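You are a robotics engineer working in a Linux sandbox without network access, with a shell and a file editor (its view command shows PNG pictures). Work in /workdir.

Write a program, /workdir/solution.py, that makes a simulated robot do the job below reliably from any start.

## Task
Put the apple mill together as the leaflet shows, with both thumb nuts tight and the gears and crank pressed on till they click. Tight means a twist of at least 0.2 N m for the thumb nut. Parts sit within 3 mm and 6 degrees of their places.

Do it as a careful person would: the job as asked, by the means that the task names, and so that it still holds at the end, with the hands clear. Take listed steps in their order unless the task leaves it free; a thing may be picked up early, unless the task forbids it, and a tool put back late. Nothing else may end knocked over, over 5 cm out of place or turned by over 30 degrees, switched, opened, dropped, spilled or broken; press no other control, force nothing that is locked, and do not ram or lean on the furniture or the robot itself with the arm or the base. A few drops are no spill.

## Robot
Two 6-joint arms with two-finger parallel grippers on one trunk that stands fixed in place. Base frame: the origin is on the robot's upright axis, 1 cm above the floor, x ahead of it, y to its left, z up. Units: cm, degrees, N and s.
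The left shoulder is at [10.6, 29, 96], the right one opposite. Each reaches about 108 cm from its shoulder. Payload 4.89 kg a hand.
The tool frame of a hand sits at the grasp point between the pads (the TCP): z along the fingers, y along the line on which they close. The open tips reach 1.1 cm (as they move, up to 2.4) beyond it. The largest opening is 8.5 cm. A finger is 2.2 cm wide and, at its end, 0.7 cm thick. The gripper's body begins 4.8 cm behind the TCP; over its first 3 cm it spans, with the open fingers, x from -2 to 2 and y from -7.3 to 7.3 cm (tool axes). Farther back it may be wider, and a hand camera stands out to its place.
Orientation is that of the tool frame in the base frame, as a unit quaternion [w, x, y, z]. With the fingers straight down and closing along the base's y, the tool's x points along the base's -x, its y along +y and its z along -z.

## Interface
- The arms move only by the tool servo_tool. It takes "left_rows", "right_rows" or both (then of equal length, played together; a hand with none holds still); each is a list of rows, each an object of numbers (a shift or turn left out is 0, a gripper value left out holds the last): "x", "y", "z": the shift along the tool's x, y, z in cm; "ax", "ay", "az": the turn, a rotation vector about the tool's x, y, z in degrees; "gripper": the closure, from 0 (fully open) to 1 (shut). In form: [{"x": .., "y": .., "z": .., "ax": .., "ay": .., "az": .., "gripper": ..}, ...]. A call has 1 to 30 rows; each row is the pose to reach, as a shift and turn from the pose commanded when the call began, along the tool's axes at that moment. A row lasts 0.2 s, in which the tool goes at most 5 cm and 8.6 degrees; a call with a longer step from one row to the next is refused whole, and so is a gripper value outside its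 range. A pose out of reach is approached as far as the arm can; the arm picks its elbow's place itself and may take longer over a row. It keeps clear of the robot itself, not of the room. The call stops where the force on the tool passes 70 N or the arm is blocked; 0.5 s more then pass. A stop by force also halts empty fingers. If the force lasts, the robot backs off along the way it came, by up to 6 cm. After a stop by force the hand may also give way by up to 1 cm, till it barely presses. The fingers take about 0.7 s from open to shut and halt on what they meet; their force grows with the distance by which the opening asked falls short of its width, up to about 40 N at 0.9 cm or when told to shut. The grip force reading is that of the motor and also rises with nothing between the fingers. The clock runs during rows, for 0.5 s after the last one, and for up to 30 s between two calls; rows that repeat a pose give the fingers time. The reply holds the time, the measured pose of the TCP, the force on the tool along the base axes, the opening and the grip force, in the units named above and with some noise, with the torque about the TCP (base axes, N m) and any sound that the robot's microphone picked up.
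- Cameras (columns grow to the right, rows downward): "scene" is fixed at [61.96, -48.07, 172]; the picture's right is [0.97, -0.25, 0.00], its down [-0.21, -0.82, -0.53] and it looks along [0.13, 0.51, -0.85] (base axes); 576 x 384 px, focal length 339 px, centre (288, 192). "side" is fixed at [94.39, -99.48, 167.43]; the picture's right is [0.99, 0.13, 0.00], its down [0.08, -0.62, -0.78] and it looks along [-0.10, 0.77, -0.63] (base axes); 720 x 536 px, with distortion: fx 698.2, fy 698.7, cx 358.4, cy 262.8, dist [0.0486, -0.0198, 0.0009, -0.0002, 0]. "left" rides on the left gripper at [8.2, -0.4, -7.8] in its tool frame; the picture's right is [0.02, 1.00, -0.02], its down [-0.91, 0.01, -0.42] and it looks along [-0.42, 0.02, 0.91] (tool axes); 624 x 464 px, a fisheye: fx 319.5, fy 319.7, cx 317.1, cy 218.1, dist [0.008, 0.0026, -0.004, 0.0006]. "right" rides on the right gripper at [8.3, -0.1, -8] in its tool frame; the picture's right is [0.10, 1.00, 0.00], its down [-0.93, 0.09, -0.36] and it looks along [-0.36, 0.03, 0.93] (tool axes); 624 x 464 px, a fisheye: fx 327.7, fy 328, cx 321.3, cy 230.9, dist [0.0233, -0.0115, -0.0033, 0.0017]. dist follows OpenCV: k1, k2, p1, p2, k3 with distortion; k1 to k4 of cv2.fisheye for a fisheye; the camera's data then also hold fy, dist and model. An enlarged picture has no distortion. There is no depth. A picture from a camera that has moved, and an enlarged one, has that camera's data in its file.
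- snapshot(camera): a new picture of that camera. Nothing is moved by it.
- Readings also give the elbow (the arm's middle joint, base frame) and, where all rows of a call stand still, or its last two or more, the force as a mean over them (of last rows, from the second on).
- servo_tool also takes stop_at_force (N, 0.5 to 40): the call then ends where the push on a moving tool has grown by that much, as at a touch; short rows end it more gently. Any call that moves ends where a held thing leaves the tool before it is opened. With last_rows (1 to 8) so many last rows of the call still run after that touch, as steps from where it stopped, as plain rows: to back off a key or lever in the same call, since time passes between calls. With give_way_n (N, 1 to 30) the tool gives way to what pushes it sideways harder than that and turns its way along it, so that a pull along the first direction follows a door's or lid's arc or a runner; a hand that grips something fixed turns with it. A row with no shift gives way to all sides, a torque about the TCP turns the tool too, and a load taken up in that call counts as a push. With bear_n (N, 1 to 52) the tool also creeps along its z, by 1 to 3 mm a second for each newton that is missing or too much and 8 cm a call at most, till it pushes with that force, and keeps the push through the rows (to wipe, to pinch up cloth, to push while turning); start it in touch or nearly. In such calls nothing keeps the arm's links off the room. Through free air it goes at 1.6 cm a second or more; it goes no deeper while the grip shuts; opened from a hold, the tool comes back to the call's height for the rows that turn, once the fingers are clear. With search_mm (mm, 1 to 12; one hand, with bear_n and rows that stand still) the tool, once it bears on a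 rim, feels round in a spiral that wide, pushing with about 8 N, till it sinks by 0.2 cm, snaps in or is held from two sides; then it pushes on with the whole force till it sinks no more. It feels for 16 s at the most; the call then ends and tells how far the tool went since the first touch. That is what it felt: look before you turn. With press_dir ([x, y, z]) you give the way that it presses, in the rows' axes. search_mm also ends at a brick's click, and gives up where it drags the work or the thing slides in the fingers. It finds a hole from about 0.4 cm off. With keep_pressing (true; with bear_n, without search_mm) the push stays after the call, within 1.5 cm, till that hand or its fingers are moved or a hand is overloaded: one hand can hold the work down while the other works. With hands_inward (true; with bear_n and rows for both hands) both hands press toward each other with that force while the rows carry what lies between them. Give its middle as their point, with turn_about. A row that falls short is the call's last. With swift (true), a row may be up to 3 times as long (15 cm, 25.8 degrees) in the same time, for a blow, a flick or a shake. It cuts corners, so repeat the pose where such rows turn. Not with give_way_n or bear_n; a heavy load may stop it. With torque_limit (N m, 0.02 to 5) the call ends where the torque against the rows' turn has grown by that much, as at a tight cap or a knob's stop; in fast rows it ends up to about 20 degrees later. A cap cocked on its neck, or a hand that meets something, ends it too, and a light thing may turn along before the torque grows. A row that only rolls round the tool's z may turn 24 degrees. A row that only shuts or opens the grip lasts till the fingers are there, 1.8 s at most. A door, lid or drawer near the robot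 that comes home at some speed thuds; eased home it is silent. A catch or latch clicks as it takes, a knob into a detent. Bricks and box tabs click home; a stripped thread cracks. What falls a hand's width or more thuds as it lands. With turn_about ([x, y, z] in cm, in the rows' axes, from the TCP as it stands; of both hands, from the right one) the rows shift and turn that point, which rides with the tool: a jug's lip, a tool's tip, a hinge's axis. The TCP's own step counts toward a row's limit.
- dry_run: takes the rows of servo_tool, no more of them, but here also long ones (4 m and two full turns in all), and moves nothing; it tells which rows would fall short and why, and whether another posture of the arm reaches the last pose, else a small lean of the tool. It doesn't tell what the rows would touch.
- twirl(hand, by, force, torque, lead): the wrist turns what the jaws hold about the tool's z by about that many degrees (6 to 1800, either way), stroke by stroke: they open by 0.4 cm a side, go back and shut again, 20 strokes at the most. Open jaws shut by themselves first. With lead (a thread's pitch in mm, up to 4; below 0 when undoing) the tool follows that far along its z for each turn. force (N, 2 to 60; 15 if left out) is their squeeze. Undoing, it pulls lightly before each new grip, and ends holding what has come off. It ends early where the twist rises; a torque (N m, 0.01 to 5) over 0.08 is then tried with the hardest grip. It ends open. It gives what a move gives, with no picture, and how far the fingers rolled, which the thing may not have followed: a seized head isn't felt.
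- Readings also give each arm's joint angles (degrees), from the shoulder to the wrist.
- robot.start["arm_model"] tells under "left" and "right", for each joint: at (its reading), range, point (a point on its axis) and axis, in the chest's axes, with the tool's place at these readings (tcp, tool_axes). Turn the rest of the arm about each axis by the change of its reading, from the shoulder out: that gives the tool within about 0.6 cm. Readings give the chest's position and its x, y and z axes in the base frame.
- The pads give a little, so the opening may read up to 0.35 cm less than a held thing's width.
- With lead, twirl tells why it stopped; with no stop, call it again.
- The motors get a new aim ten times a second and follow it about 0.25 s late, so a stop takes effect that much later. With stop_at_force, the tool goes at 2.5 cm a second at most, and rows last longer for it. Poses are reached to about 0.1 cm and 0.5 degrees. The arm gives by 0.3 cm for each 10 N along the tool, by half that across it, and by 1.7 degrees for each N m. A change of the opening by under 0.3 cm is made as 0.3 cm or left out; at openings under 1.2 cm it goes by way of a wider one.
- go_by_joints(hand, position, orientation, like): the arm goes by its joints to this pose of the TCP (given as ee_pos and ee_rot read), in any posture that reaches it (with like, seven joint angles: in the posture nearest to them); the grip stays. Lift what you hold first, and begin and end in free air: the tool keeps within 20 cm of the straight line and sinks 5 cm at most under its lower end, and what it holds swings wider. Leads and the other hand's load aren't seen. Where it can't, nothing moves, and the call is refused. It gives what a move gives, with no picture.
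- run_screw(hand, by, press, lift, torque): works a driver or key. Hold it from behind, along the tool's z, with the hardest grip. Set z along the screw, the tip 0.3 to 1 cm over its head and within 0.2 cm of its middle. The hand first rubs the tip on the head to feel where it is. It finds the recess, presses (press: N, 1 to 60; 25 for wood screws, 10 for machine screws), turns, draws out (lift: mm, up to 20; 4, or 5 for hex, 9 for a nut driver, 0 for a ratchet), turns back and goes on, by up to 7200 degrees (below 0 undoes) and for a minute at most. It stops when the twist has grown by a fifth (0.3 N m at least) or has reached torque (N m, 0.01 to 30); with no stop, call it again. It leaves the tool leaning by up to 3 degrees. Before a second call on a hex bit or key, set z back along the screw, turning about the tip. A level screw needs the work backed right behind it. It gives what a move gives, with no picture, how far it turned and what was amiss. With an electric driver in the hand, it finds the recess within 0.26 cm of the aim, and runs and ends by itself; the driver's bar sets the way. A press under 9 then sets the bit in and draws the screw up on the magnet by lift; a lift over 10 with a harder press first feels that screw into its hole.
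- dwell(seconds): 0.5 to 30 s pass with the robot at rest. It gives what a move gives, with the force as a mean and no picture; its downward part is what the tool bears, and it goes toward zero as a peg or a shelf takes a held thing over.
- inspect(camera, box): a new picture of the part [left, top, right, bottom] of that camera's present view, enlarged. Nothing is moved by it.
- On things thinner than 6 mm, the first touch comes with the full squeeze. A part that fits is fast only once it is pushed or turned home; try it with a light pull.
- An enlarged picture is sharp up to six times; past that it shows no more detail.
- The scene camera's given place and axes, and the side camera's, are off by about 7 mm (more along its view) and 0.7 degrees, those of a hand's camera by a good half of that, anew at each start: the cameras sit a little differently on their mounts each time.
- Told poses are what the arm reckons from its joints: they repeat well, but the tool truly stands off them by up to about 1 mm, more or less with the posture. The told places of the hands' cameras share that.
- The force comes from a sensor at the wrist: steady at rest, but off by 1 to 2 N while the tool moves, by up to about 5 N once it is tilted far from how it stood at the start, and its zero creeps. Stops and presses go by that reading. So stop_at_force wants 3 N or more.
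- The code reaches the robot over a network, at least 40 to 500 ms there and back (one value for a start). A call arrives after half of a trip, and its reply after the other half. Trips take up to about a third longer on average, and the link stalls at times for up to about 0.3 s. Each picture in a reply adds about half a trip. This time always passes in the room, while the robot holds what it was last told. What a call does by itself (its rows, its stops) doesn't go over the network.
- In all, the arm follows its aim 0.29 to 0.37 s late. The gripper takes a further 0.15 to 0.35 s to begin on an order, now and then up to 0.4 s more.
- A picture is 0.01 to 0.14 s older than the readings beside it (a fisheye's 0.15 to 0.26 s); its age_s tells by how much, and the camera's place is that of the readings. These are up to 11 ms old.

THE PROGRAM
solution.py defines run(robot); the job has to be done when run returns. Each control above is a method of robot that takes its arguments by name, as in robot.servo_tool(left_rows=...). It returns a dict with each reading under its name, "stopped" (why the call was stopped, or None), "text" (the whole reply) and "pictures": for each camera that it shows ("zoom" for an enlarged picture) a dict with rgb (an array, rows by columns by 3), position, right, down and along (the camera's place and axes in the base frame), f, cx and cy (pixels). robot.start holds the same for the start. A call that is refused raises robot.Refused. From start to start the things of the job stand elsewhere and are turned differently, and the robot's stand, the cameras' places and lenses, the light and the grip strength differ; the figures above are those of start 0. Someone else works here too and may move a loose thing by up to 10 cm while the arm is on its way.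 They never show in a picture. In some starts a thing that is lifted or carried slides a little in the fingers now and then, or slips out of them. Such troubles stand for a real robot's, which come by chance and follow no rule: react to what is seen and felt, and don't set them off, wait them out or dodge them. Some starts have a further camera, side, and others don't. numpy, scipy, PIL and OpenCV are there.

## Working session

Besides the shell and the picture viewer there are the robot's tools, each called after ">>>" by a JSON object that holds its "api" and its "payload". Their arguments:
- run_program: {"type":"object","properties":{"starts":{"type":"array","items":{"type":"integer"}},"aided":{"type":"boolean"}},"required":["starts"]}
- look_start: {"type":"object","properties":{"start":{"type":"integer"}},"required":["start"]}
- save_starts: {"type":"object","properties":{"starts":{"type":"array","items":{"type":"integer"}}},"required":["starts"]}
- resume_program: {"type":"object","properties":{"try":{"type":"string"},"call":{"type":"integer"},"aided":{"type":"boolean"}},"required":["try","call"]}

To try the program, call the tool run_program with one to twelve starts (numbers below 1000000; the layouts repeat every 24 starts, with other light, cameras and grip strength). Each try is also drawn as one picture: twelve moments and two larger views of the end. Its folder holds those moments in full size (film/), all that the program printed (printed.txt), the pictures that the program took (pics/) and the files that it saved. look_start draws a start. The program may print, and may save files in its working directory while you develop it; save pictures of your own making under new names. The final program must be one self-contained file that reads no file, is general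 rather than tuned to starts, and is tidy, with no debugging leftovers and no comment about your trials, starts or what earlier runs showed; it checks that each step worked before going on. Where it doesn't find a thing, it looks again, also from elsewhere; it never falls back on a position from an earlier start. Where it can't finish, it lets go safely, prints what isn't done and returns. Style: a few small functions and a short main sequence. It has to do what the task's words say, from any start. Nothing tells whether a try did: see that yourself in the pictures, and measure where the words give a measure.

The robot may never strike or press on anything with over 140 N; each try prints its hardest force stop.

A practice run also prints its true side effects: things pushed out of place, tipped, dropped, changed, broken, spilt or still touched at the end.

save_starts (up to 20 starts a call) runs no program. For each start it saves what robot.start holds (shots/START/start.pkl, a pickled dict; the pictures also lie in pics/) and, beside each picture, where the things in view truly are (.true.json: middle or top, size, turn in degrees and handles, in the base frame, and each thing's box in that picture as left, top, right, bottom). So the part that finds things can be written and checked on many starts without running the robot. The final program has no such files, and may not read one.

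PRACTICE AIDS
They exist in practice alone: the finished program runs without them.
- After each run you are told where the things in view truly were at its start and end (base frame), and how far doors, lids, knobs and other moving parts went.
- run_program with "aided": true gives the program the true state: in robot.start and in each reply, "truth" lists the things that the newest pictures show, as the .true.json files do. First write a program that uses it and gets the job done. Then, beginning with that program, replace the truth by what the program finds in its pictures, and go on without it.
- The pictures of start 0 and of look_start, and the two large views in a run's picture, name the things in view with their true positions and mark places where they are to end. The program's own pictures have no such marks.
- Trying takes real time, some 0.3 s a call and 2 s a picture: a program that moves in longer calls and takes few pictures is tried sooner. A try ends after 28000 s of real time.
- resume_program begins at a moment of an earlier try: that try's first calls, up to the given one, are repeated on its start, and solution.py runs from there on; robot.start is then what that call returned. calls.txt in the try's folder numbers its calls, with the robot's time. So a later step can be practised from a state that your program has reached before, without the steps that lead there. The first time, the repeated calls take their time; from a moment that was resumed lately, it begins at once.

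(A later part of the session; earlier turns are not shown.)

View /tmp/m.png

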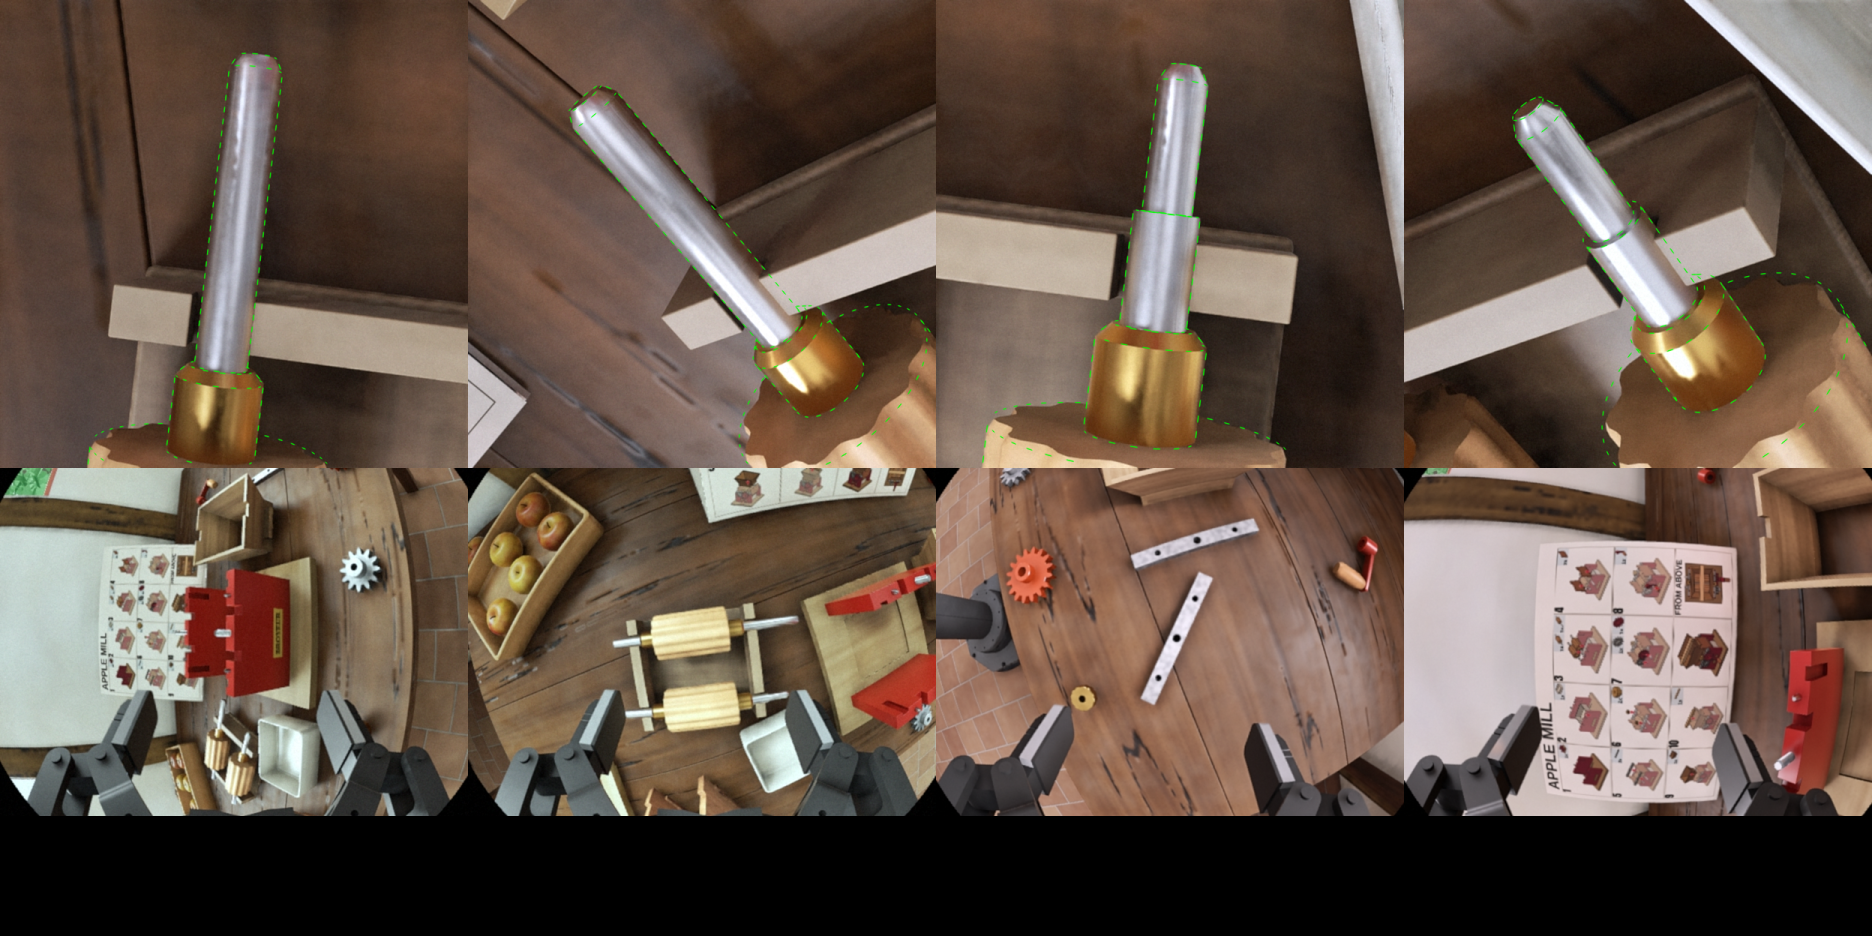

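>>> {"api": "save_starts", "payload": {"starts": [24,25,26,27,28,29,30,31,32,33,34,35,48,49,50,51,52,53,54,55]}}

```text
shots/24: start.pkl, pics/000_scene.true.json, pics/000_right.true.json, pics/000_left.true.json, pics/000_side.true.json
shots/25: start.pkl, pics/000_scene.true.json, pics/000_right.true.json, pics/000_left.true.json, pics/000_side.true.json
shots/26: start.pkl, pics/000_scene.true.json, pics/000_right.true.json, pics/000_left.true.json, pics/000_side.true.json
shots/27: start.pkl, pics/000_scene.true.json, pics/000_right.true.json, pics/000_left.true.json, pics/000_side.true.json
shots/28: start.pkl, pics/000_scene.true.json, pics/000_right.true.json, pics/000_left.true.json, pics/000_side.true.json
shots/29: start.pkl, pics/000_scene.true.json, pics/000_right.true.json, pics/000_left.true.json, pics/000_side.true.json
shots/30: start.pkl, pics/000_scene.true.json, pics/000_right.true.json, pics/000_left.true.json, pics/000_side.true.json
shots/31: start.pkl, pics/000_scene.true.json, pics/000_right.true.json, pics/000_left.true.json, pics/000_side.true.json
shots/32: start.pkl, pics/000_scene.true.json, pics/000_right.true.json, pics/000_left.true.json, pics/000_side.true.json
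shots/33: start.pkl, pics/000_scene.true.json, pics/000_right.true.json, pics/000_left.true.json, pics/000_side.true.json
shots/34: start.pkl, pics/000_scene.true.json, pics/000_right.true.json, pics/000_left.true.json, pics/000_side.true.json
shots/35: start.pkl, pics/000_scene.true.json, pics/000_right.true.json, pics/000_left.true.json, pics/000_side.true.json
shots/48: start.pkl, pics/000_scene.true.json, pics/000_right.true.json, pics/000_left.true.json, pics/000_side.true.json
shots/49: start.pkl, pics/000_scene.true.json, pics/000_right.true.json, pics/000_left.true.json, pics/000_side.true.json
shots/50: start.pkl, pics/000_scene.true.json, pics/000_right.true.json, pics/000_left.true.json, pics/000_side.true.json
shots/51: start.pkl, pics/000_scene.true.json, pics/000_right.true.json, pics/000_left.true.json, pics/000_side.true.json
shots/52: start.pkl, pics/000_scene.true.json, pics/000_right.true.json, pics/000_left.true.json, pics/000_side.true.json
shots/53: start.pkl, pics/000_scene.true.json, pics/000_right.true.json, pics/000_left.true.json, pics/000_side.true.json
shots/54: start.pkl, pics/000_scene.true.json, pics/000_right.true.json, pics/000_left.true.json, pics/000_side.true.json
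shots/55: start.pkl, pics/000_scene.true.json, pics/000_right.true.json, pics/000_left.true.json, pics/000_side.true.json
```

```bash
cd /workdir; cat > dev/tr.py <<'E'
import json,glob,pickle
def truth(s):
    T={}
    for f in glob.glob(f'/workdir/shots/{s}/pics/*.true.json'):
        for t in json.load(open(f))['things']: T[(t['name'],tuple(t['centre']))]=t
    return [T[k] for k in sorted(T)]
E
cd dev; python3 - <<'E'
from tr import *
for s in [0,24,48,1,25,49,2,26,50,3,27,51,4,28,52,5,29,53,6,30,54,7,31,55,8,32,9,33,10,34,11,35]:
    T=truth(s);d=pickle.load(open(f'../shots/{s}/start.pkl','rb'))
    f=lambda n:[(t['centre'],t['yaw']) for t in T if t['name']==n]
    print(s,f('mill frame'),f('crank'),[(t['name'],t['tilt']) for t in T if t['tilt']!=(90 if 'roller' in t['name'] and 'rest' not in t['name'] or t['name']=='crank' else 0)],len(T),'side' in d['pictures'],[round(x) for x in d['left_ee_pos']+d['right_ee_pos']],d['pictures']['left'].get('model'),round(d['pictures']['left']['f']))
E
```

```text
0 [([82.0, 11.0, 80.1], -84.0)] [([109.3, -26.4, 74.2], -127.0)] [] 16 True [59, 47, 102, 55, -12, 106] fisheye 320
24 [([82.0, 11.0, 80.1], -84.0)] [([109.4, -26.2, 74.2], -127.0)] [] 15 True [52, 41, 107, 55, -9, 107] fisheye 316
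48 [([82.0, 11.0, 80.1], -84.0)] [([109.3, -26.4, 74.2], -127.0)] [] 15 True [52, 40, 109, 55, -12, 102] fisheye 336
1 [([93.2, -19.0, 81.0], -14.0)] [([67.8, -13.4, 75.1], -17.0)] [] 16 True [60, 20, 107, 64, -26, 106] fisheye 324
25 [([93.2, -18.9, 81.0], -14.0)] [([67.8, -13.4, 75.1], -17.0)] [] 16 True [54, 16, 104, 65, -38, 107] fisheye 311
49 [([93.2, -19.0, 81.0], -14.0)] [([67.8, -13.4, 75.1], -17.0)] [] 16 True [58, 27, 103, 65, -36, 103] fisheye 338
2 [([86.9, -9.2, 81.2], -165.0)] [([56.0, -49.8, 75.3], 115.0)] [] 16 True [52, 20, 112, 55, -27, 106] fisheye 346
26 [([86.9, -9.2, 81.2], -165.0)] [([56.0, -49.8, 75.3], 115.0)] [] 16 True [62, 14, 101, 62, -40, 102] fisheye 345
50 [([86.9, -9.2, 81.2], -165.0)] [([56.1, -49.9, 75.3], 115.0)] [] 16 True [60, 17, 108, 56, -36, 101] fisheye 332
3 [([72.5, 26.3, 80.3], -170.0)] [([66.3, -18.0, 74.3], 144.0)] [] 16 True [42, 49, 110, 56, 1, 105] fisheye 333
27 [([72.5, 26.3, 80.3], -170.0)] [([66.3, -18.0, 74.3], 144.0)] [] 16 True [57, 53, 101, 56, 0, 101] fisheye 340
51 [([72.5, 26.3, 80.3], -170.0)] [([66.4, -18.1, 74.3], 144.0)] [] 15 True [53, 50, 100, 47, 3, 111] fisheye 343
4 [([83.2, 18.6, 80.6], -75.0)] [([75.5, -14.4, 74.6], -28.0)] [] 15 True [49, 56, 110, 56, -7, 109] fisheye 323
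28 [([83.2, 18.6, 80.6], -75.0)] [([75.4, -14.3, 74.6], -29.0)] [] 15 True [53, 55, 102, 56, -5, 106] fisheye 309
52 [([83.2, 18.6, 80.6], -75.0)] [([75.4, -14.3, 74.6], -29.0)] [] 15 True [44, 51, 101, 56, 3, 103] fisheye 336
5 [([79.4, -4.3, 80.5], -98.0)] [([77.6, -45.4, 74.6], -131.0)] [] 15 True [60, 31, 104, 61, -15, 108] fisheye 338
29 [([79.4, -4.3, 80.5], -98.0)] [([77.6, -45.4, 74.6], -131.0)] [] 16 True [68, 27, 103, 52, -22, 108] fisheye 351
53 [([79.4, -4.3, 80.5], -98.0)] [([77.6, -45.5, 74.6], -130.0)] [] 15 True [64, 40, 111, 51, -23, 109] fisheye 328
6 [([82.3, -10.7, 80.4], -98.0)] [([64.5, -46.2, 76.1], -85.0)] [('crank', 0)] 16 True [66, 15, 101, 56, -26, 102] fisheye 326
30 [([82.3, -10.7, 80.4], -98.0)] [([64.5, -46.2, 76.1], -85.0)] [('crank', 0)] 16 True [55, 12, 107, 50, -26, 109] fisheye 336
54 [([82.3, -10.7, 80.4], -98.0)] [([64.5, -46.2, 76.1], -85.0)] [('crank', 0)] 16 True [55, 13, 105, 59, -36, 107] fisheye 320
7 [([89.4, -26.5, 82.0], -94.0)] [([61.6, -52.5, 76.1], -83.0)] [] 16 True [56, 5, 102, 58, -51, 102] fisheye 321
31 [([89.4, -26.5, 82.0], -94.0)] [([61.6, -52.6, 76.1], -83.0)] [] 15 True [55, 8, 106, 49, -36, 110] fisheye 340
55 [([89.4, -26.5, 82.0], -94.0)] [([61.6, -52.6, 76.1], -83.0)] [] 15 True [55, 9, 108, 56, -50, 104] fisheye 308
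8 [([88.8, 19.9, 81.3], 96.0)] [([63.6, 0.7, 75.4], -6.0)] [] 15 True [42, 53, 106, 56, -2, 102] fisheye 347
32 [([88.8, 19.9, 81.3], 96.0)] [([63.6, 0.6, 75.4], -6.0)] [] 16 True [49, 48, 109, 47, 6, 105] fisheye 321
9 [([82.0, 15.7, 81.8], -81.0)] [([77.3, -34.0, 75.9], 49.0)] [] 15 True [55, 54, 104, 56, -2, 106] fisheye 354
33 [([82.0, 15.7, 81.8], -81.0)] [([77.3, -34.0, 75.9], 49.0)] [] 15 True [53, 54, 106, 56, -8, 108] fisheye 319
10 [([83.5, -8.4, 82.0], -92.0)] [([80.4, -51.3, 76.1], 162.0)] [] 16 True [54, 14, 102, 64, -36, 107] fisheye 298
34 [([83.5, -8.4, 82.0], -92.0)] [([80.5, -51.4, 76.1], 161.0)] [] 16 True [57, 26, 109, 65, -31, 103] fisheye 317
11 [([80.3, -8.4, 80.2], -81.0)] [([65.7, -32.9, 75.9], -97.0)] [('crank', 0)] 15 True [54, 25, 106, 66, -22, 101] fisheye 327
35 [([80.3, -8.4, 80.2], -81.0)] [([65.7, -32.9, 75.9], -97.0)] [('crank', 0)] 15 True [54, 30, 110, 70, -24, 102] fisheye 326
```

```bash
cd /workdir; ls; ls src dev runs; cat src/head.py src/a_geometry.py
```

```text
dev
mont.py
pics
runs
shots
show.py
solution.py
src
start0
dev:
ba.py
m1.py
m2.py
m3.py
pm.py
poses.pkl
tr.py
x_lib.py

runs:
002_start0
003_start5
004_start0
005_start0
006_start0
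007_start0
008_start0

src:
a_geometry.py
c_vision.py
head.py
import itertools
import math
from collections import namedtuple
from functools import cached_property, lru_cache

import cv2
import numpy as np
from scipy import ndimage
from scipy.optimize import least_squares
from scipy.spatial import ConvexHull
from scipy.spatial.transform import Rotation

# ---------------------------------------------------------------- poses and solids

UP = np.array([0.0, 0.0, 1.0])
inv = np.linalg.inv
norm = np.linalg.norm


def pose(axes=np.eye(3), place=(0, 0, 0)):
    T = np.eye(4)
    T[:3, :3], T[:3, 3] = axes, place
    return T


def shift(x=0.0, y=0.0, z=0.0):
    return pose(place=(x, y, z))


def turn(axis, degrees):
    i, j = {"x": (1, 2), "y": (2, 0), "z": (0, 1)}[axis]
    c, s = math.cos(math.radians(degrees)), math.sin(math.radians(degrees))
    T = np.eye(4)
    T[i, i], T[i, j], T[j, i], T[j, j] = c, -s, s, c
    return T


def motion(v):
    """The pose for six numbers: a shift in cm and a rotation vector in degrees."""
    return pose(cv2.Rodrigues(np.radians(np.asarray(v[3:6], float)))[0], v[:3])


def numbers(T):
    return np.r_[T[:3, 3], Rotation.from_matrix(T[:3, :3]).as_rotvec(degrees=True)]


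def apply(T, points):
    return np.asarray(points, float) @ T[:3, :3].T + T[:3, 3]


def unit(v):
    return np.asarray(v, float) / (norm(v, axis=-1, keepdims=True) + 1e-12)


def apart(A, B):
    """Distance and angle between two poses."""
    cosine = (np.sum(A[:3, :3] * B[:3, :3]) - 1) / 2
    return norm(A[:3, 3] - B[:3, 3]), math.degrees(math.acos(min(1.0, max(-1.0, cosine))))


def between(A, B, share):
    return A @ motion(numbers(inv(A) @ B) * share)


def heading(T):
    return math.degrees(math.atan2(T[1, 0], T[0, 0]))


def wrap(angle, period=360.0):
    return (angle + period / 2) % period - period / 2


DOWN = turn("y", 180)
SIDES = (-1, 1)

# A convex solid between two outlines; `cone` is (foot, head, foot radius, head radius) if it is round.
Solid = namedtuple("Solid", "low high cone", defaults=[None])


def box(x, y, z):
    outline = [(x[0], y[0]), (x[1], y[0]), (x[1], y[1]), (x[0], y[1])]
    return prism(outline, z)


def prism(outline, z):
    return Solid(*(np.array([(x, y, level) for x, y in outline], float) for level in z))


def span(half, middle=0.0):
    return middle - half, middle + half


def circle(radius, count):
    angles = np.arange(count) * 2 * np.pi / count
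    return radius * np.c_[np.cos(angles), np.sin(angles), np.zeros(count)]


def lathe(*profile):
    """Round solids about z; the profile lists (z, radius) from foot to head."""
    return [Solid(circle(r0, 12) + z0 * UP, circle(r1, 12) + z1 * UP, (z0 * UP, z1 * UP, r0, r1))
            for (z0, r0), (z1, r1) in zip(profile, profile[1:]) if z1 > z0]


def placed(T, solids):
    return [Solid(apply(T, s.low), apply(T, s.high), s.cone and (*apply(T, s.cone[:2]), *s.cone[2:]))
            for s in solids]


def twice(solids):
    return solids + placed(turn("z", 180), solids)


def line(a, b, step):
    """Edge samples (place and direction) along a straight line."""
    count = max(1, round(norm(np.subtract(b, a)) / step + 0.013))
    shares = (np.arange(count)[:, None] + 0.5) / count
    return np.c_[a + shares * np.subtract(b, a), np.tile(unit(np.subtract(b, a)), (count, 1))]


def ring(middle, radius, step, axis=UP):
    """Edge samples round a circle."""
    u = unit(np.cross(axis, (0.3, 0.5, 0.8)))
    rays = circle(1, max(10, round(2 * np.pi * radius / step)))[:, :2] @ [u, np.cross(axis, u)]
    return np.c_[middle + radius * rays, np.cross(axis, rays)]


class Shape:
    """A union of convex solids, with the edges that a camera can see on it."""

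    def __init__(self, solids, marks=(), step=0.4):
        self.solids, self.marks, self.step = solids, marks, step
        corners = [np.vstack(s[:2]) for s in solids]
        faces = [np.unique(ConvexHull(c).equations.round(5), axis=0) for c in corners]
        most = max(map(len, faces))
        self.planes = np.array([f[np.arange(most) % len(f)] for f in faces], np.float32)
        self.bounds = np.array([(c.min(0), c.max(0)) for c in corners])
        self.corners = np.vstack(corners)
        self.middle = (self.corners.min(0) + self.corners.max(0)) / 2
        self.radius = norm(self.corners - self.middle, axis=1).max()

    def distance(self, points, near=slice(None)):
        """Signed distance of the points from the shape (a lower bound outside it)."""
        planes = self.planes[near]
        heights = np.float32(points) @ planes[..., :3].reshape(-1, 3).T + planes[..., 3].ravel()
        return heights.reshape(len(points), len(planes), -1).max(2).min(1)

    def hides(self, points, eye):
        """Which of the points the shape hides from the eye."""
        rays = eye - points
        lengths = norm(rays, axis=1, keepdims=True)
        normals = self.planes[..., :3].reshape(-1, 3).T
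        heights = np.float32(points) @ normals + self.planes[..., 3].ravel() + np.float32(0.015)
        slopes = np.float32(rays / lengths) @ normals + np.float32(1e-9)
        cuts, slopes = (a.reshape(len(points), *self.planes.shape[:2]) for a in (-heights / slopes, slopes))
        enter = np.maximum(np.where(slopes < 0, cuts, -1e9).max(2), 0.02)
        leave = np.minimum(np.where(slopes >= 0, cuts, 1e9).min(2), lengths)
        return (enter < leave).any(1)

    @cached_property
    def creases(self):
        straight, curved = [np.zeros((0, 6))], list(self.marks)
        for s in self.solids:
            if s.cone:
                axis = unit(s.cone[1] - s.cone[0])
                curved += [ring(s.cone[k], s.cone[2 + k], self.step, axis) for k in (0, 1)]
            else:
                for starts, ends in ((s.low, np.roll(s.low, 1, 0)), (s.high, np.roll(s.high, 1, 0)), s[:2]):
                    straight += [line(a, b, self.step) for a, b in zip(starts, ends) if norm(a - b) > 0.15]
        edges = np.vstack(straight)
        if len(edges):
            u = unit(np.cross(edges[:, 3:], (0.31, 0.52, 0.79)))
            v = np.cross(edges[:, 3:], u)
            filled = sum(self.distance(edges[:, :3] + c * u + s * v) < 0 for c, s, _ in circle(0.04, 24))
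            edges = edges[(abs(filled - 12) > 1) & (filled < 23)]
        edges = np.vstack([edges, *curved])
        return edges[np.sort(np.unique(edges[:, :3].round(2), axis=0, return_index=True)[1])]

    def edges(self, eye):
        """Creases, and the outlines of round solids as seen from the eye."""
        found = [self.creases]
        for a, b, ra, rb in (s.cone for s in self.solids if s.cone):
            axis, ray = unit(b - a), eye - a
            across = ray - axis * (ray @ axis)
            cosine = (ra + (rb - ra) * (ray @ axis) / norm(b - a)) / (norm(across) + 1e-9)
            if abs(cosine) < 0.9:
                for side in SIDES:
                    out = unit(across) * cosine + side * np.cross(axis, unit(across)) * math.sqrt(1 - cosine ** 2)
                    found.append(line(a + ra * out, b + rb * out, self.step / 1.5))
        return np.vstack(found)

    @cached_property
    def skin(self):
        """Points all over the surface, for collision checks."""
        points = []
        for s in self.solids:
            count = math.ceil(norm(s.high - s.low, axis=1).max() / 0.8)
            for share in np.linspace(0, 1, count + 1):
                outline = s.low + share * (s.high - s.low)
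                points += [outline] + [line(a, b, 0.8)[:, :3] for a, b in zip(outline, np.roll(outline, 1, 0))]
        points = np.vstack(points)
        points = points[self.distance(points) > -0.05]
        return points[np.unique((points / 0.6).round(), axis=0, return_index=True)[1]]
```

```bash
cd /workdir; cat src/c_vision.py; cat dev/x_lib.py
```

```text
# ---------------------------------------------------------------- fitting shapes to pictures

def camera_pose(picture):
    axes = np.array([picture["right"], picture["down"], picture["along"]], float).T
    return pose(Rotation.from_matrix(axes).as_matrix(), picture["position"])


class View:
    """A picture, its lens, and the camera's pose; `blinds` are the shapes that ride in front of it."""

    def __init__(self, picture, correction=np.eye(4), blinds=(), hand=None):
        self.told, self.hand, self.blinds = camera_pose(picture), hand, blinds
        self.pose = self.told @ correction
        self.rgb = np.asarray(picture["rgb"])
        self.size = np.array(self.rgb.shape[1::-1])
        self.f = np.array([picture["f"], picture.get("fy", picture["f"])])
        self.centre = np.array([picture["cx"], picture["cy"]]) - 0.5
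        self.model, self.dist = picture.get("model"), picture.get("dist")

    @cached_property
    def image(self):
        """Smoothed, on a scale on which an edge is about as strong in shade as in light."""
        return np.log(cv2.GaussianBlur(np.float32(self.rgb), (0, 0), 0.7) + 40)

    def project(self, points):
        """Pixels of points in the base frame; those outside the lens's field land far off."""
        p = (np.asarray(points, float) - self.pose[:3, 3]) @ self.pose[:3, :3]
        xy = p[:, :2] / np.maximum(p[:, 2:], 1e-3)
        r = norm(xy, axis=1, keepdims=True) + 1e-9
        if self.model == "fisheye":
            t = np.arctan(r)
            xy = xy / r * t * np.polyval([*self.dist[::-1], 1], t * t)
        elif self.model:
            k1, k2, p1, p2, k3 = self.dist
            x, y = xy[:, :1], xy[:, 1:]
            xy = xy * np.polyval([k3, k2, k1, 1], r * r) + 2 * xy * (p1 * y + p2 * x) + r * r * [p2, p1]
        return np.where(r < (1.7 if self.model == "fisheye" else 1.5), xy * self.f + self.centre, -1e4)

    def holds(self, pixels, rim=4):
        return ((pixels > rim) & (pixels < self.size - 1 - rim)).all(1)

    def sees(self, points, things):
        """Which points lie in the picture with none of the (shape, pose) things in front."""
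        seen = self.holds(self.project(points))
        eye = self.pose[:3, 3]
        for shape, T in [*things, *((shape, self.pose @ T) for shape, T in self.blinds)]:
            rays, middle = unit(points - eye), apply(T, shape.middle) - eye
            near = seen & (norm(np.cross(rays, middle), axis=1) < shape.radius)
            if near.any():
                seen[near] = ~shape.hides(apply(inv(T), points[near]), apply(inv(T), eye))
        return seen

    def edges(self, shape, T, others=()):
        """The shape's visible edge samples, in its own frame."""
        edges = shape.edges(apply(inv(T), self.pose[:3, 3]))
        points = apply(T, edges[:, :3])
        across = norm(np.cross(unit(points - self.pose[:3, 3]), edges[:, 3:] @ T[:3, :3].T), axis=1)
        return edges[self.sees(points, [(shape, T), *others]) & (across > 0.3)]


class Scan:
    """The picture's edge strength along a short line across each of a shape's edge samples."""

    def __init__(self, view, edges, T, sigma=None, reach=6):
        points = edges[:, :3]
        self.pixels = view.project(apply(T, points))
        along = unit(view.project(apply(T, points + 0.01 * edges[:, 3:])) - self.pixels)
        self.normals = np.c_[-along[:, 1], along[:, 0]]
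        moved = [view.project(apply(T @ motion(v), points)) - self.pixels for v in np.eye(6) * 0.01]
        self.slopes = np.clip(np.einsum("kni,ni->nk", moved, self.normals) / 0.01, -500, 500)
        if sigma is not None:
            reach = int(np.clip(2.5 * np.percentile(norm(self.slopes * sigma, axis=1), 90), reach, 90))
        self.reach = reach
        lines = self.pixels[:, None] + np.arange(-reach - 1, reach + 2)[:, None] * self.normals[:, None]
        strips = [cv2.remap(view.image, np.float32(lines + k * along[:, None]), None, cv2.INTER_LINEAR,
                            borderMode=cv2.BORDER_REPLICATE) for k in (-2, -1, 0, 1, 2)]
        mean, ends = sum(strips) / 5, (strips[4] + strips[3] - strips[1] - strips[0])[:, 1:-1] / 6
        self.strength = np.maximum(norm(mean[:, 2:] - mean[:, :-2], axis=2) / 2 - norm(ends, axis=2), 0)
        self.peaks = (self.strength >= ndimage.maximum_filter1d(self.strength, 5, axis=1)) \
            * self.strength ** 2 / (self.strength ** 2 + 0.04 ** 2)
        self.peaks[:, [0, -1]] = 0

    def nearest(self, width):
        """Offset (pixels) and quality (0 to 1) of the best edge near each sample."""
        offsets = np.arange(-self.reach, self.reach + 1)
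        best = np.clip((self.peaks * np.exp(-0.5 * (offsets / width) ** 2)).argmax(1), 1, 2 * self.reach - 1)
        rows = np.arange(len(best))
        a, b, c = (self.strength[rows, best + k] for k in (-1, 0, 1))
        return offsets[best] + np.clip((c - a) / (2 * (2 * b - a - c) + 1e-6), -0.5, 0.5), self.peaks[rows, best]

    def support(self):
        offsets, quality = self.nearest(1.5)
        return quality * np.exp(-0.5 * (offsets / 1.2) ** 2)

    def votes(self, moves, blur):
        """How well each of many small moves of the shape lays its edges on the picture's."""
        width = max(1.0, float(np.median(norm(self.slopes * blur, axis=1))))
        spread = ndimage.grey_dilation(self.peaks, size=(1, 2 * round(width / 2) + 1))
        spread = np.pad(ndimage.gaussian_filter1d(spread, width * 0.7, axis=1), ((0, 0), (1, 1)))
        rows = np.arange(0, len(spread), len(spread) // 250 + 1)
        columns = np.clip((moves @ self.slopes[rows].T + self.reach + 1.5).astype(int), 0, 2 * self.reach + 2)
        return spread[rows, columns].mean(1) * len(spread)


# A fitted pose, the share of its edges that the pictures bear out, their number, and the weight of the fit.
Fit = namedtuple("Fit", "pose score count weight")


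def search(scans, sigma, offset):
    """The move, within sigma of the expected pose, that the scans vote for most."""
    random = np.random.default_rng(0)
    total = sum(len(scan.pixels) for scan in scans)
    moves = random.normal(size=(1500, 6)) * sigma
    moves[0] = 0
    for share in (0.3, 0.15, 0.07):
        votes = sum(scan.votes(moves, sigma * share) for scan in scans) / total
        best = moves[np.argsort(0.004 * (((moves + offset) / sigma) ** 2).sum(1) - votes)[:30]]
        moves = np.vstack([best, np.repeat(best, 25, 0) + random.normal(size=(750, 6)) * sigma * share * 0.7])
    return best[0]


def fit(shape, expected, views, sigma, others=(), coarse=True):
    """Lays the shape's edges on those of the pictures; sigma tells how far off it may be, in its own axes."""
    sigma, T, weight = np.array(sigma, float), expected, np.zeros((6, 6))

    def visible():
        return [(view, edges) for view in views for edges in [view.edges(shape, T, others)] if len(edges) > 5]

    for share in (1.0, 0.3) if coarse else ():
        scans = [Scan(view, edges, T, sigma * share) for view, edges in visible()]
        if scans:
            T = T @ motion(search(scans, sigma * share, numbers(inv(expected) @ T) * share))
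    seen = visible()
    if not seen:
        return Fit(expected, 0.0, 0, weight)
    for width in (3.0, 2.0, 1.5, 1.2, 1.0, 1.0):
        weight, pull = np.zeros((6, 6)), -numbers(inv(expected) @ T) / sigma ** 2
        for view, edges in seen:
            scan = Scan(view, edges, T)
            offsets, quality = scan.nearest(width)
            weighted = scan.slopes.T * quality / (1 + (offsets / width) ** 2) ** 2 * 0.3
            weight, pull = weight + weighted @ scan.slopes, pull + weighted @ offsets
        T = T @ motion(np.linalg.solve(weight + np.diag(sigma ** -2), pull))
    support = np.concatenate([Scan(view, edges, T).support() for view, edges in seen])
    return Fit(T, float(support.mean()), len(support), weight)
import numpy as np, time, pickle, math
from scipy.spatial.transform import Rotation as Rot
LOG=open('log.txt','w')
def log(*a): print(*a,file=LOG,flush=True)
def pose(R=np.eye(3),p=(0,0,0)):
    T=np.eye(4);T[:3,:3]=R;T[:3,3]=p;return T
def rot(ax,deg): return pose(Rot.from_euler(ax,deg,degrees=True).as_matrix())
def shift(x=0,y=0,z=0): return pose(p=(x,y,z))
inv=np.linalg.inv
DOWN=rot('y',180)
MIR=np.diag([1.,-1,1,1])
LIM=np.array([[-170,170],[-95,112],[2,164],[-66,273],[-170,170],[-175,175]])
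def fk(h,q):
    T=shift(6,-42,96)@rot('z',q[0])@rot('y',q[1])@shift(z=42.5)@rot('y',q[2])@shift(0,13.35,39.2)@rot('y',-q[3])@shift(10)@rot('x',90-q[4])@rot('z',-q[5])@shift(z=-24.2)@DOWN
    return T if h=='right' else MIR@T@MIR
def ik(h,T,flip=False,margin=2):
    if h=='left':T=MIR@T@MIR
    W=T[:3,3]-24.2*T[:3,2]-(6,-42,96)
    r=np.hypot(W[0],W[1])
    q1=np.degrees(np.arctan2(W[1],W[0])-np.arcsin(13.35/r))
    L=rot('z',-q1)[:3,:3]@T[:3,:3];z=L[:,2]
    q6=np.degrees(np.arccos(np.clip(z[1],-1,1)));th=np.degrees(np.arctan2(-z[0],-z[2]))
    if flip:q6=-q6;th+=180
    K=(rot('y',th)@rot('x',90-q6))[:3,:3].T@L@DOWN[:3,:3].T
    q7=-np.degrees(np.arctan2(K[1,0],K[0,0]))
    a=np.sqrt(r*r-13.35**2)-10*np.cos(np.radians(th));b=W[2]+10*np.sin(np.radians(th))
    c=(a*a+b*b-42.5**2-39.2**2)/(2*42.5*39.2)
    if abs(c)>1:return None
    q4=np.arccos(c);q2=np.arctan2(a,b)-np.arctan2(39.2*np.sin(q4),42.5+39.2*c)
    q2,q4=np.degrees([q2,q4]);q5=(q2+q4-th+76)%360-76
    q=np.array([q1,q2,q4,q5,q6,q7])
    return q if (q>LIM[:,0]+margin).all() and (q<LIM[:,1]-margin).all() else None
def tcp(r,h):
    w,x,y,z=r[h+'_ee_rot'];return pose(Rot.from_quat([x,y,z,w]).as_matrix(),r[h+'_ee_pos'])
def joints(r,h): return np.delete(r[h+'_joint angles'],2)
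def gap(A,B):
    D=inv(A)@B;return np.linalg.norm(D[:3,3]),np.degrees(Rot.from_matrix(D[:3,:3]).magnitude())
class X:
    def __init__(s,robot):
        s.robot=robot;s.r=robot.start
        s.cam={}
        for h in('left','right'):
            if h in s.r.get('pictures',{}): p=s.r['pictures'][h]
            else: p=robot.snapshot(camera=h)['pictures'][h]
            s.cam[h]=inv(s.T(h))@pose(np.array([p['right'],p['down'],p['along']]).T,p['position'])
        s.log=[]
    def T(s,h): return tcp(s.r,h)
    def play(s,h,Ts,grip=None,hold=0,**kw):
        Ts=list(Ts)+[Ts[-1]]*hold
        base=s.T(h)
        for i in range(0,len(Ts),30):
            rows=[]
            for T in Ts[i:i+30]:
                D=inv(base)@T
                rows.append(dict(zip(('x','y','z','ax','ay','az'),map(float,np.r_[D[:3,3],Rot.from_matrix(D[:3,:3]).as_rotvec(degrees=True)]))))
                if grip is not None: rows[-1]['gripper']=grip
            t=time.time()
            s.r=s.robot.servo_tool(**{h+'_rows':rows},**kw);base=T
            E=inv(T)@s.T(h)
            log('move',h,len(rows),'at',s.T(h)[:3,3].round(2),'err',E[:3,3].round(2),Rot.from_matrix(E[:3,:3]).as_rotvec(degrees=True).round(2),'F',s.r[h+'_contact_force'],'M',s.r[h+'_torque'],'w',s.r[h+'_gripper_width'],s.r[h+'_gripper_force'],s.r['stopped'],round(time.time()-t,1))
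            for l in s.r['text'].split('\n'):
                if not l.startswith(('left_','right_','clock','chest')) and 'joints allow' not in l: log('   ',l)
            if s.r['stopped']: break
        return s.r
    def move(s,h,T,step=4.5,turn=8,**kw):
        A=s.T(h);D=inv(A)@T;rv=Rot.from_matrix(D[:3,:3]).as_rotvec();d,a=gap(A,T)
        n=max(1,int(np.ceil(max(d/step,a/turn))))
        return s.play(h,[A@pose(Rot.from_rotvec(rv*k/n).as_matrix(),D[:3,3]*k/n) for k in range(1,n+1)],**kw)
    def jmove(s,h,q,**kw):
        q0=joints(s.r,h);n=1
        while True:
            Ts=[fk(h,q0+(q-q0)*k/n) for k in range(n+1)]
            g=np.array([gap(a,b) for a,b in zip(Ts,Ts[1:])]).max(0)
            f=max(g[0]/4.4,g[1]/7.5)
            if f<=1:break
            n=max(n+1,int(n*f))
        return s.play(h,Ts[1:],**kw)
    def travel(s,h,T,safe=100):
        q=ik(h,T);q0=joints(s.r,h)
        def low(qa,qb): return min(fk(h,qa+(qb-qa)*k/10)[2,3] for k in range(1,10))
        def up(T):
            if T[2,3]>=safe: return ik(h,T)
            U=T.copy();U[2,3]=safe;k=ik(h,U)
            if k is not None:return k
            k=ik(h,T,margin=0)
            while fk(h,k)[2,3]<safe:k[1]-=2
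            return k
        if low(q0,q)<safe and (gap(s.T(h),T)[0]>6 or gap(s.T(h),T)[1]>20):
            if s.T(h)[2,3]<safe-1: s.jmove(h,up(s.T(h)))
            if T[2,3]<safe: s.jmove(h,up(T))
        return s.jmove(h,q,hold=2)
    def grip(s,h,c): return s.play(h,[s.T(h)],grip=c)
    def view(s,h,at,az,el,dist,floor):
        d=np.array([np.cos(np.radians(el))*np.cos(np.radians(az)),np.cos(np.radians(el))*np.sin(np.radians(az)),np.sin(np.radians(el))])
        z=-d;x=np.array([-np.sin(np.radians(az)),np.cos(np.radians(az)),0]);y=np.cross(z,x)
        C=pose(np.array([x,y,z]).T,np.array(at)+dist*d);best=None;q0=joints(s.r,h)
        for roll in range(0,360,15):
            T=C@rot('z',roll)@inv(s.cam[h]);q=ik(h,T,margin=4)
            if q is None or not 20<q[4]<160: continue
            zs=[(T@np.array([0,y,1.2,1]))[2] for y in(-6,6)]+[(T@np.array([0,0,-24,1]))[2]-10,C[2,3]-3]
            if min(zs)<floor: continue
            c=np.abs(q-q0).sum()-40*T[2,0]
            if best is None or c<best[0]:best=(c,T)
        return None if best is None else best[1]
    def shot(s,h,box=None,tag=''):
        r=s.robot.snapshot(camera=h) if box is None else s.robot.inspect(camera=h,box=[int(b) for b in box])
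        p=list(r['pictures'].values())[0]
        s.log.append(dict(tag=tag,hand=h,pic=dict(p),tcp=s.T(h) if h in s.cam else None,q=joints(s.r,h) if h in s.cam else None,truth=r.get('truth')))
        log('shot',len(s.log)-1,tag,h,p['rgb'].shape,p['f'])
        return p
    def zoom(s,h,at,az,el,dist,half,floor,tag='',full=False):
        T=s.view(h,at,az,el,dist,floor)
        if T is None: log('no view',tag,az,el);return False
        s.travel(h,T)
        p=s.robot.start['pictures'][h];k=p['f']*half/dist
        if full: s.shot(h,tag=tag+'_full')
        s.shot(h,(p['cx']-k,p['cy']-k,p['cx']+k,p['cy']+k),tag=f'{tag} {az} {el}')
        return True
    def save(s): pickle.dump(s.log,open('log.pkl','wb'))
```

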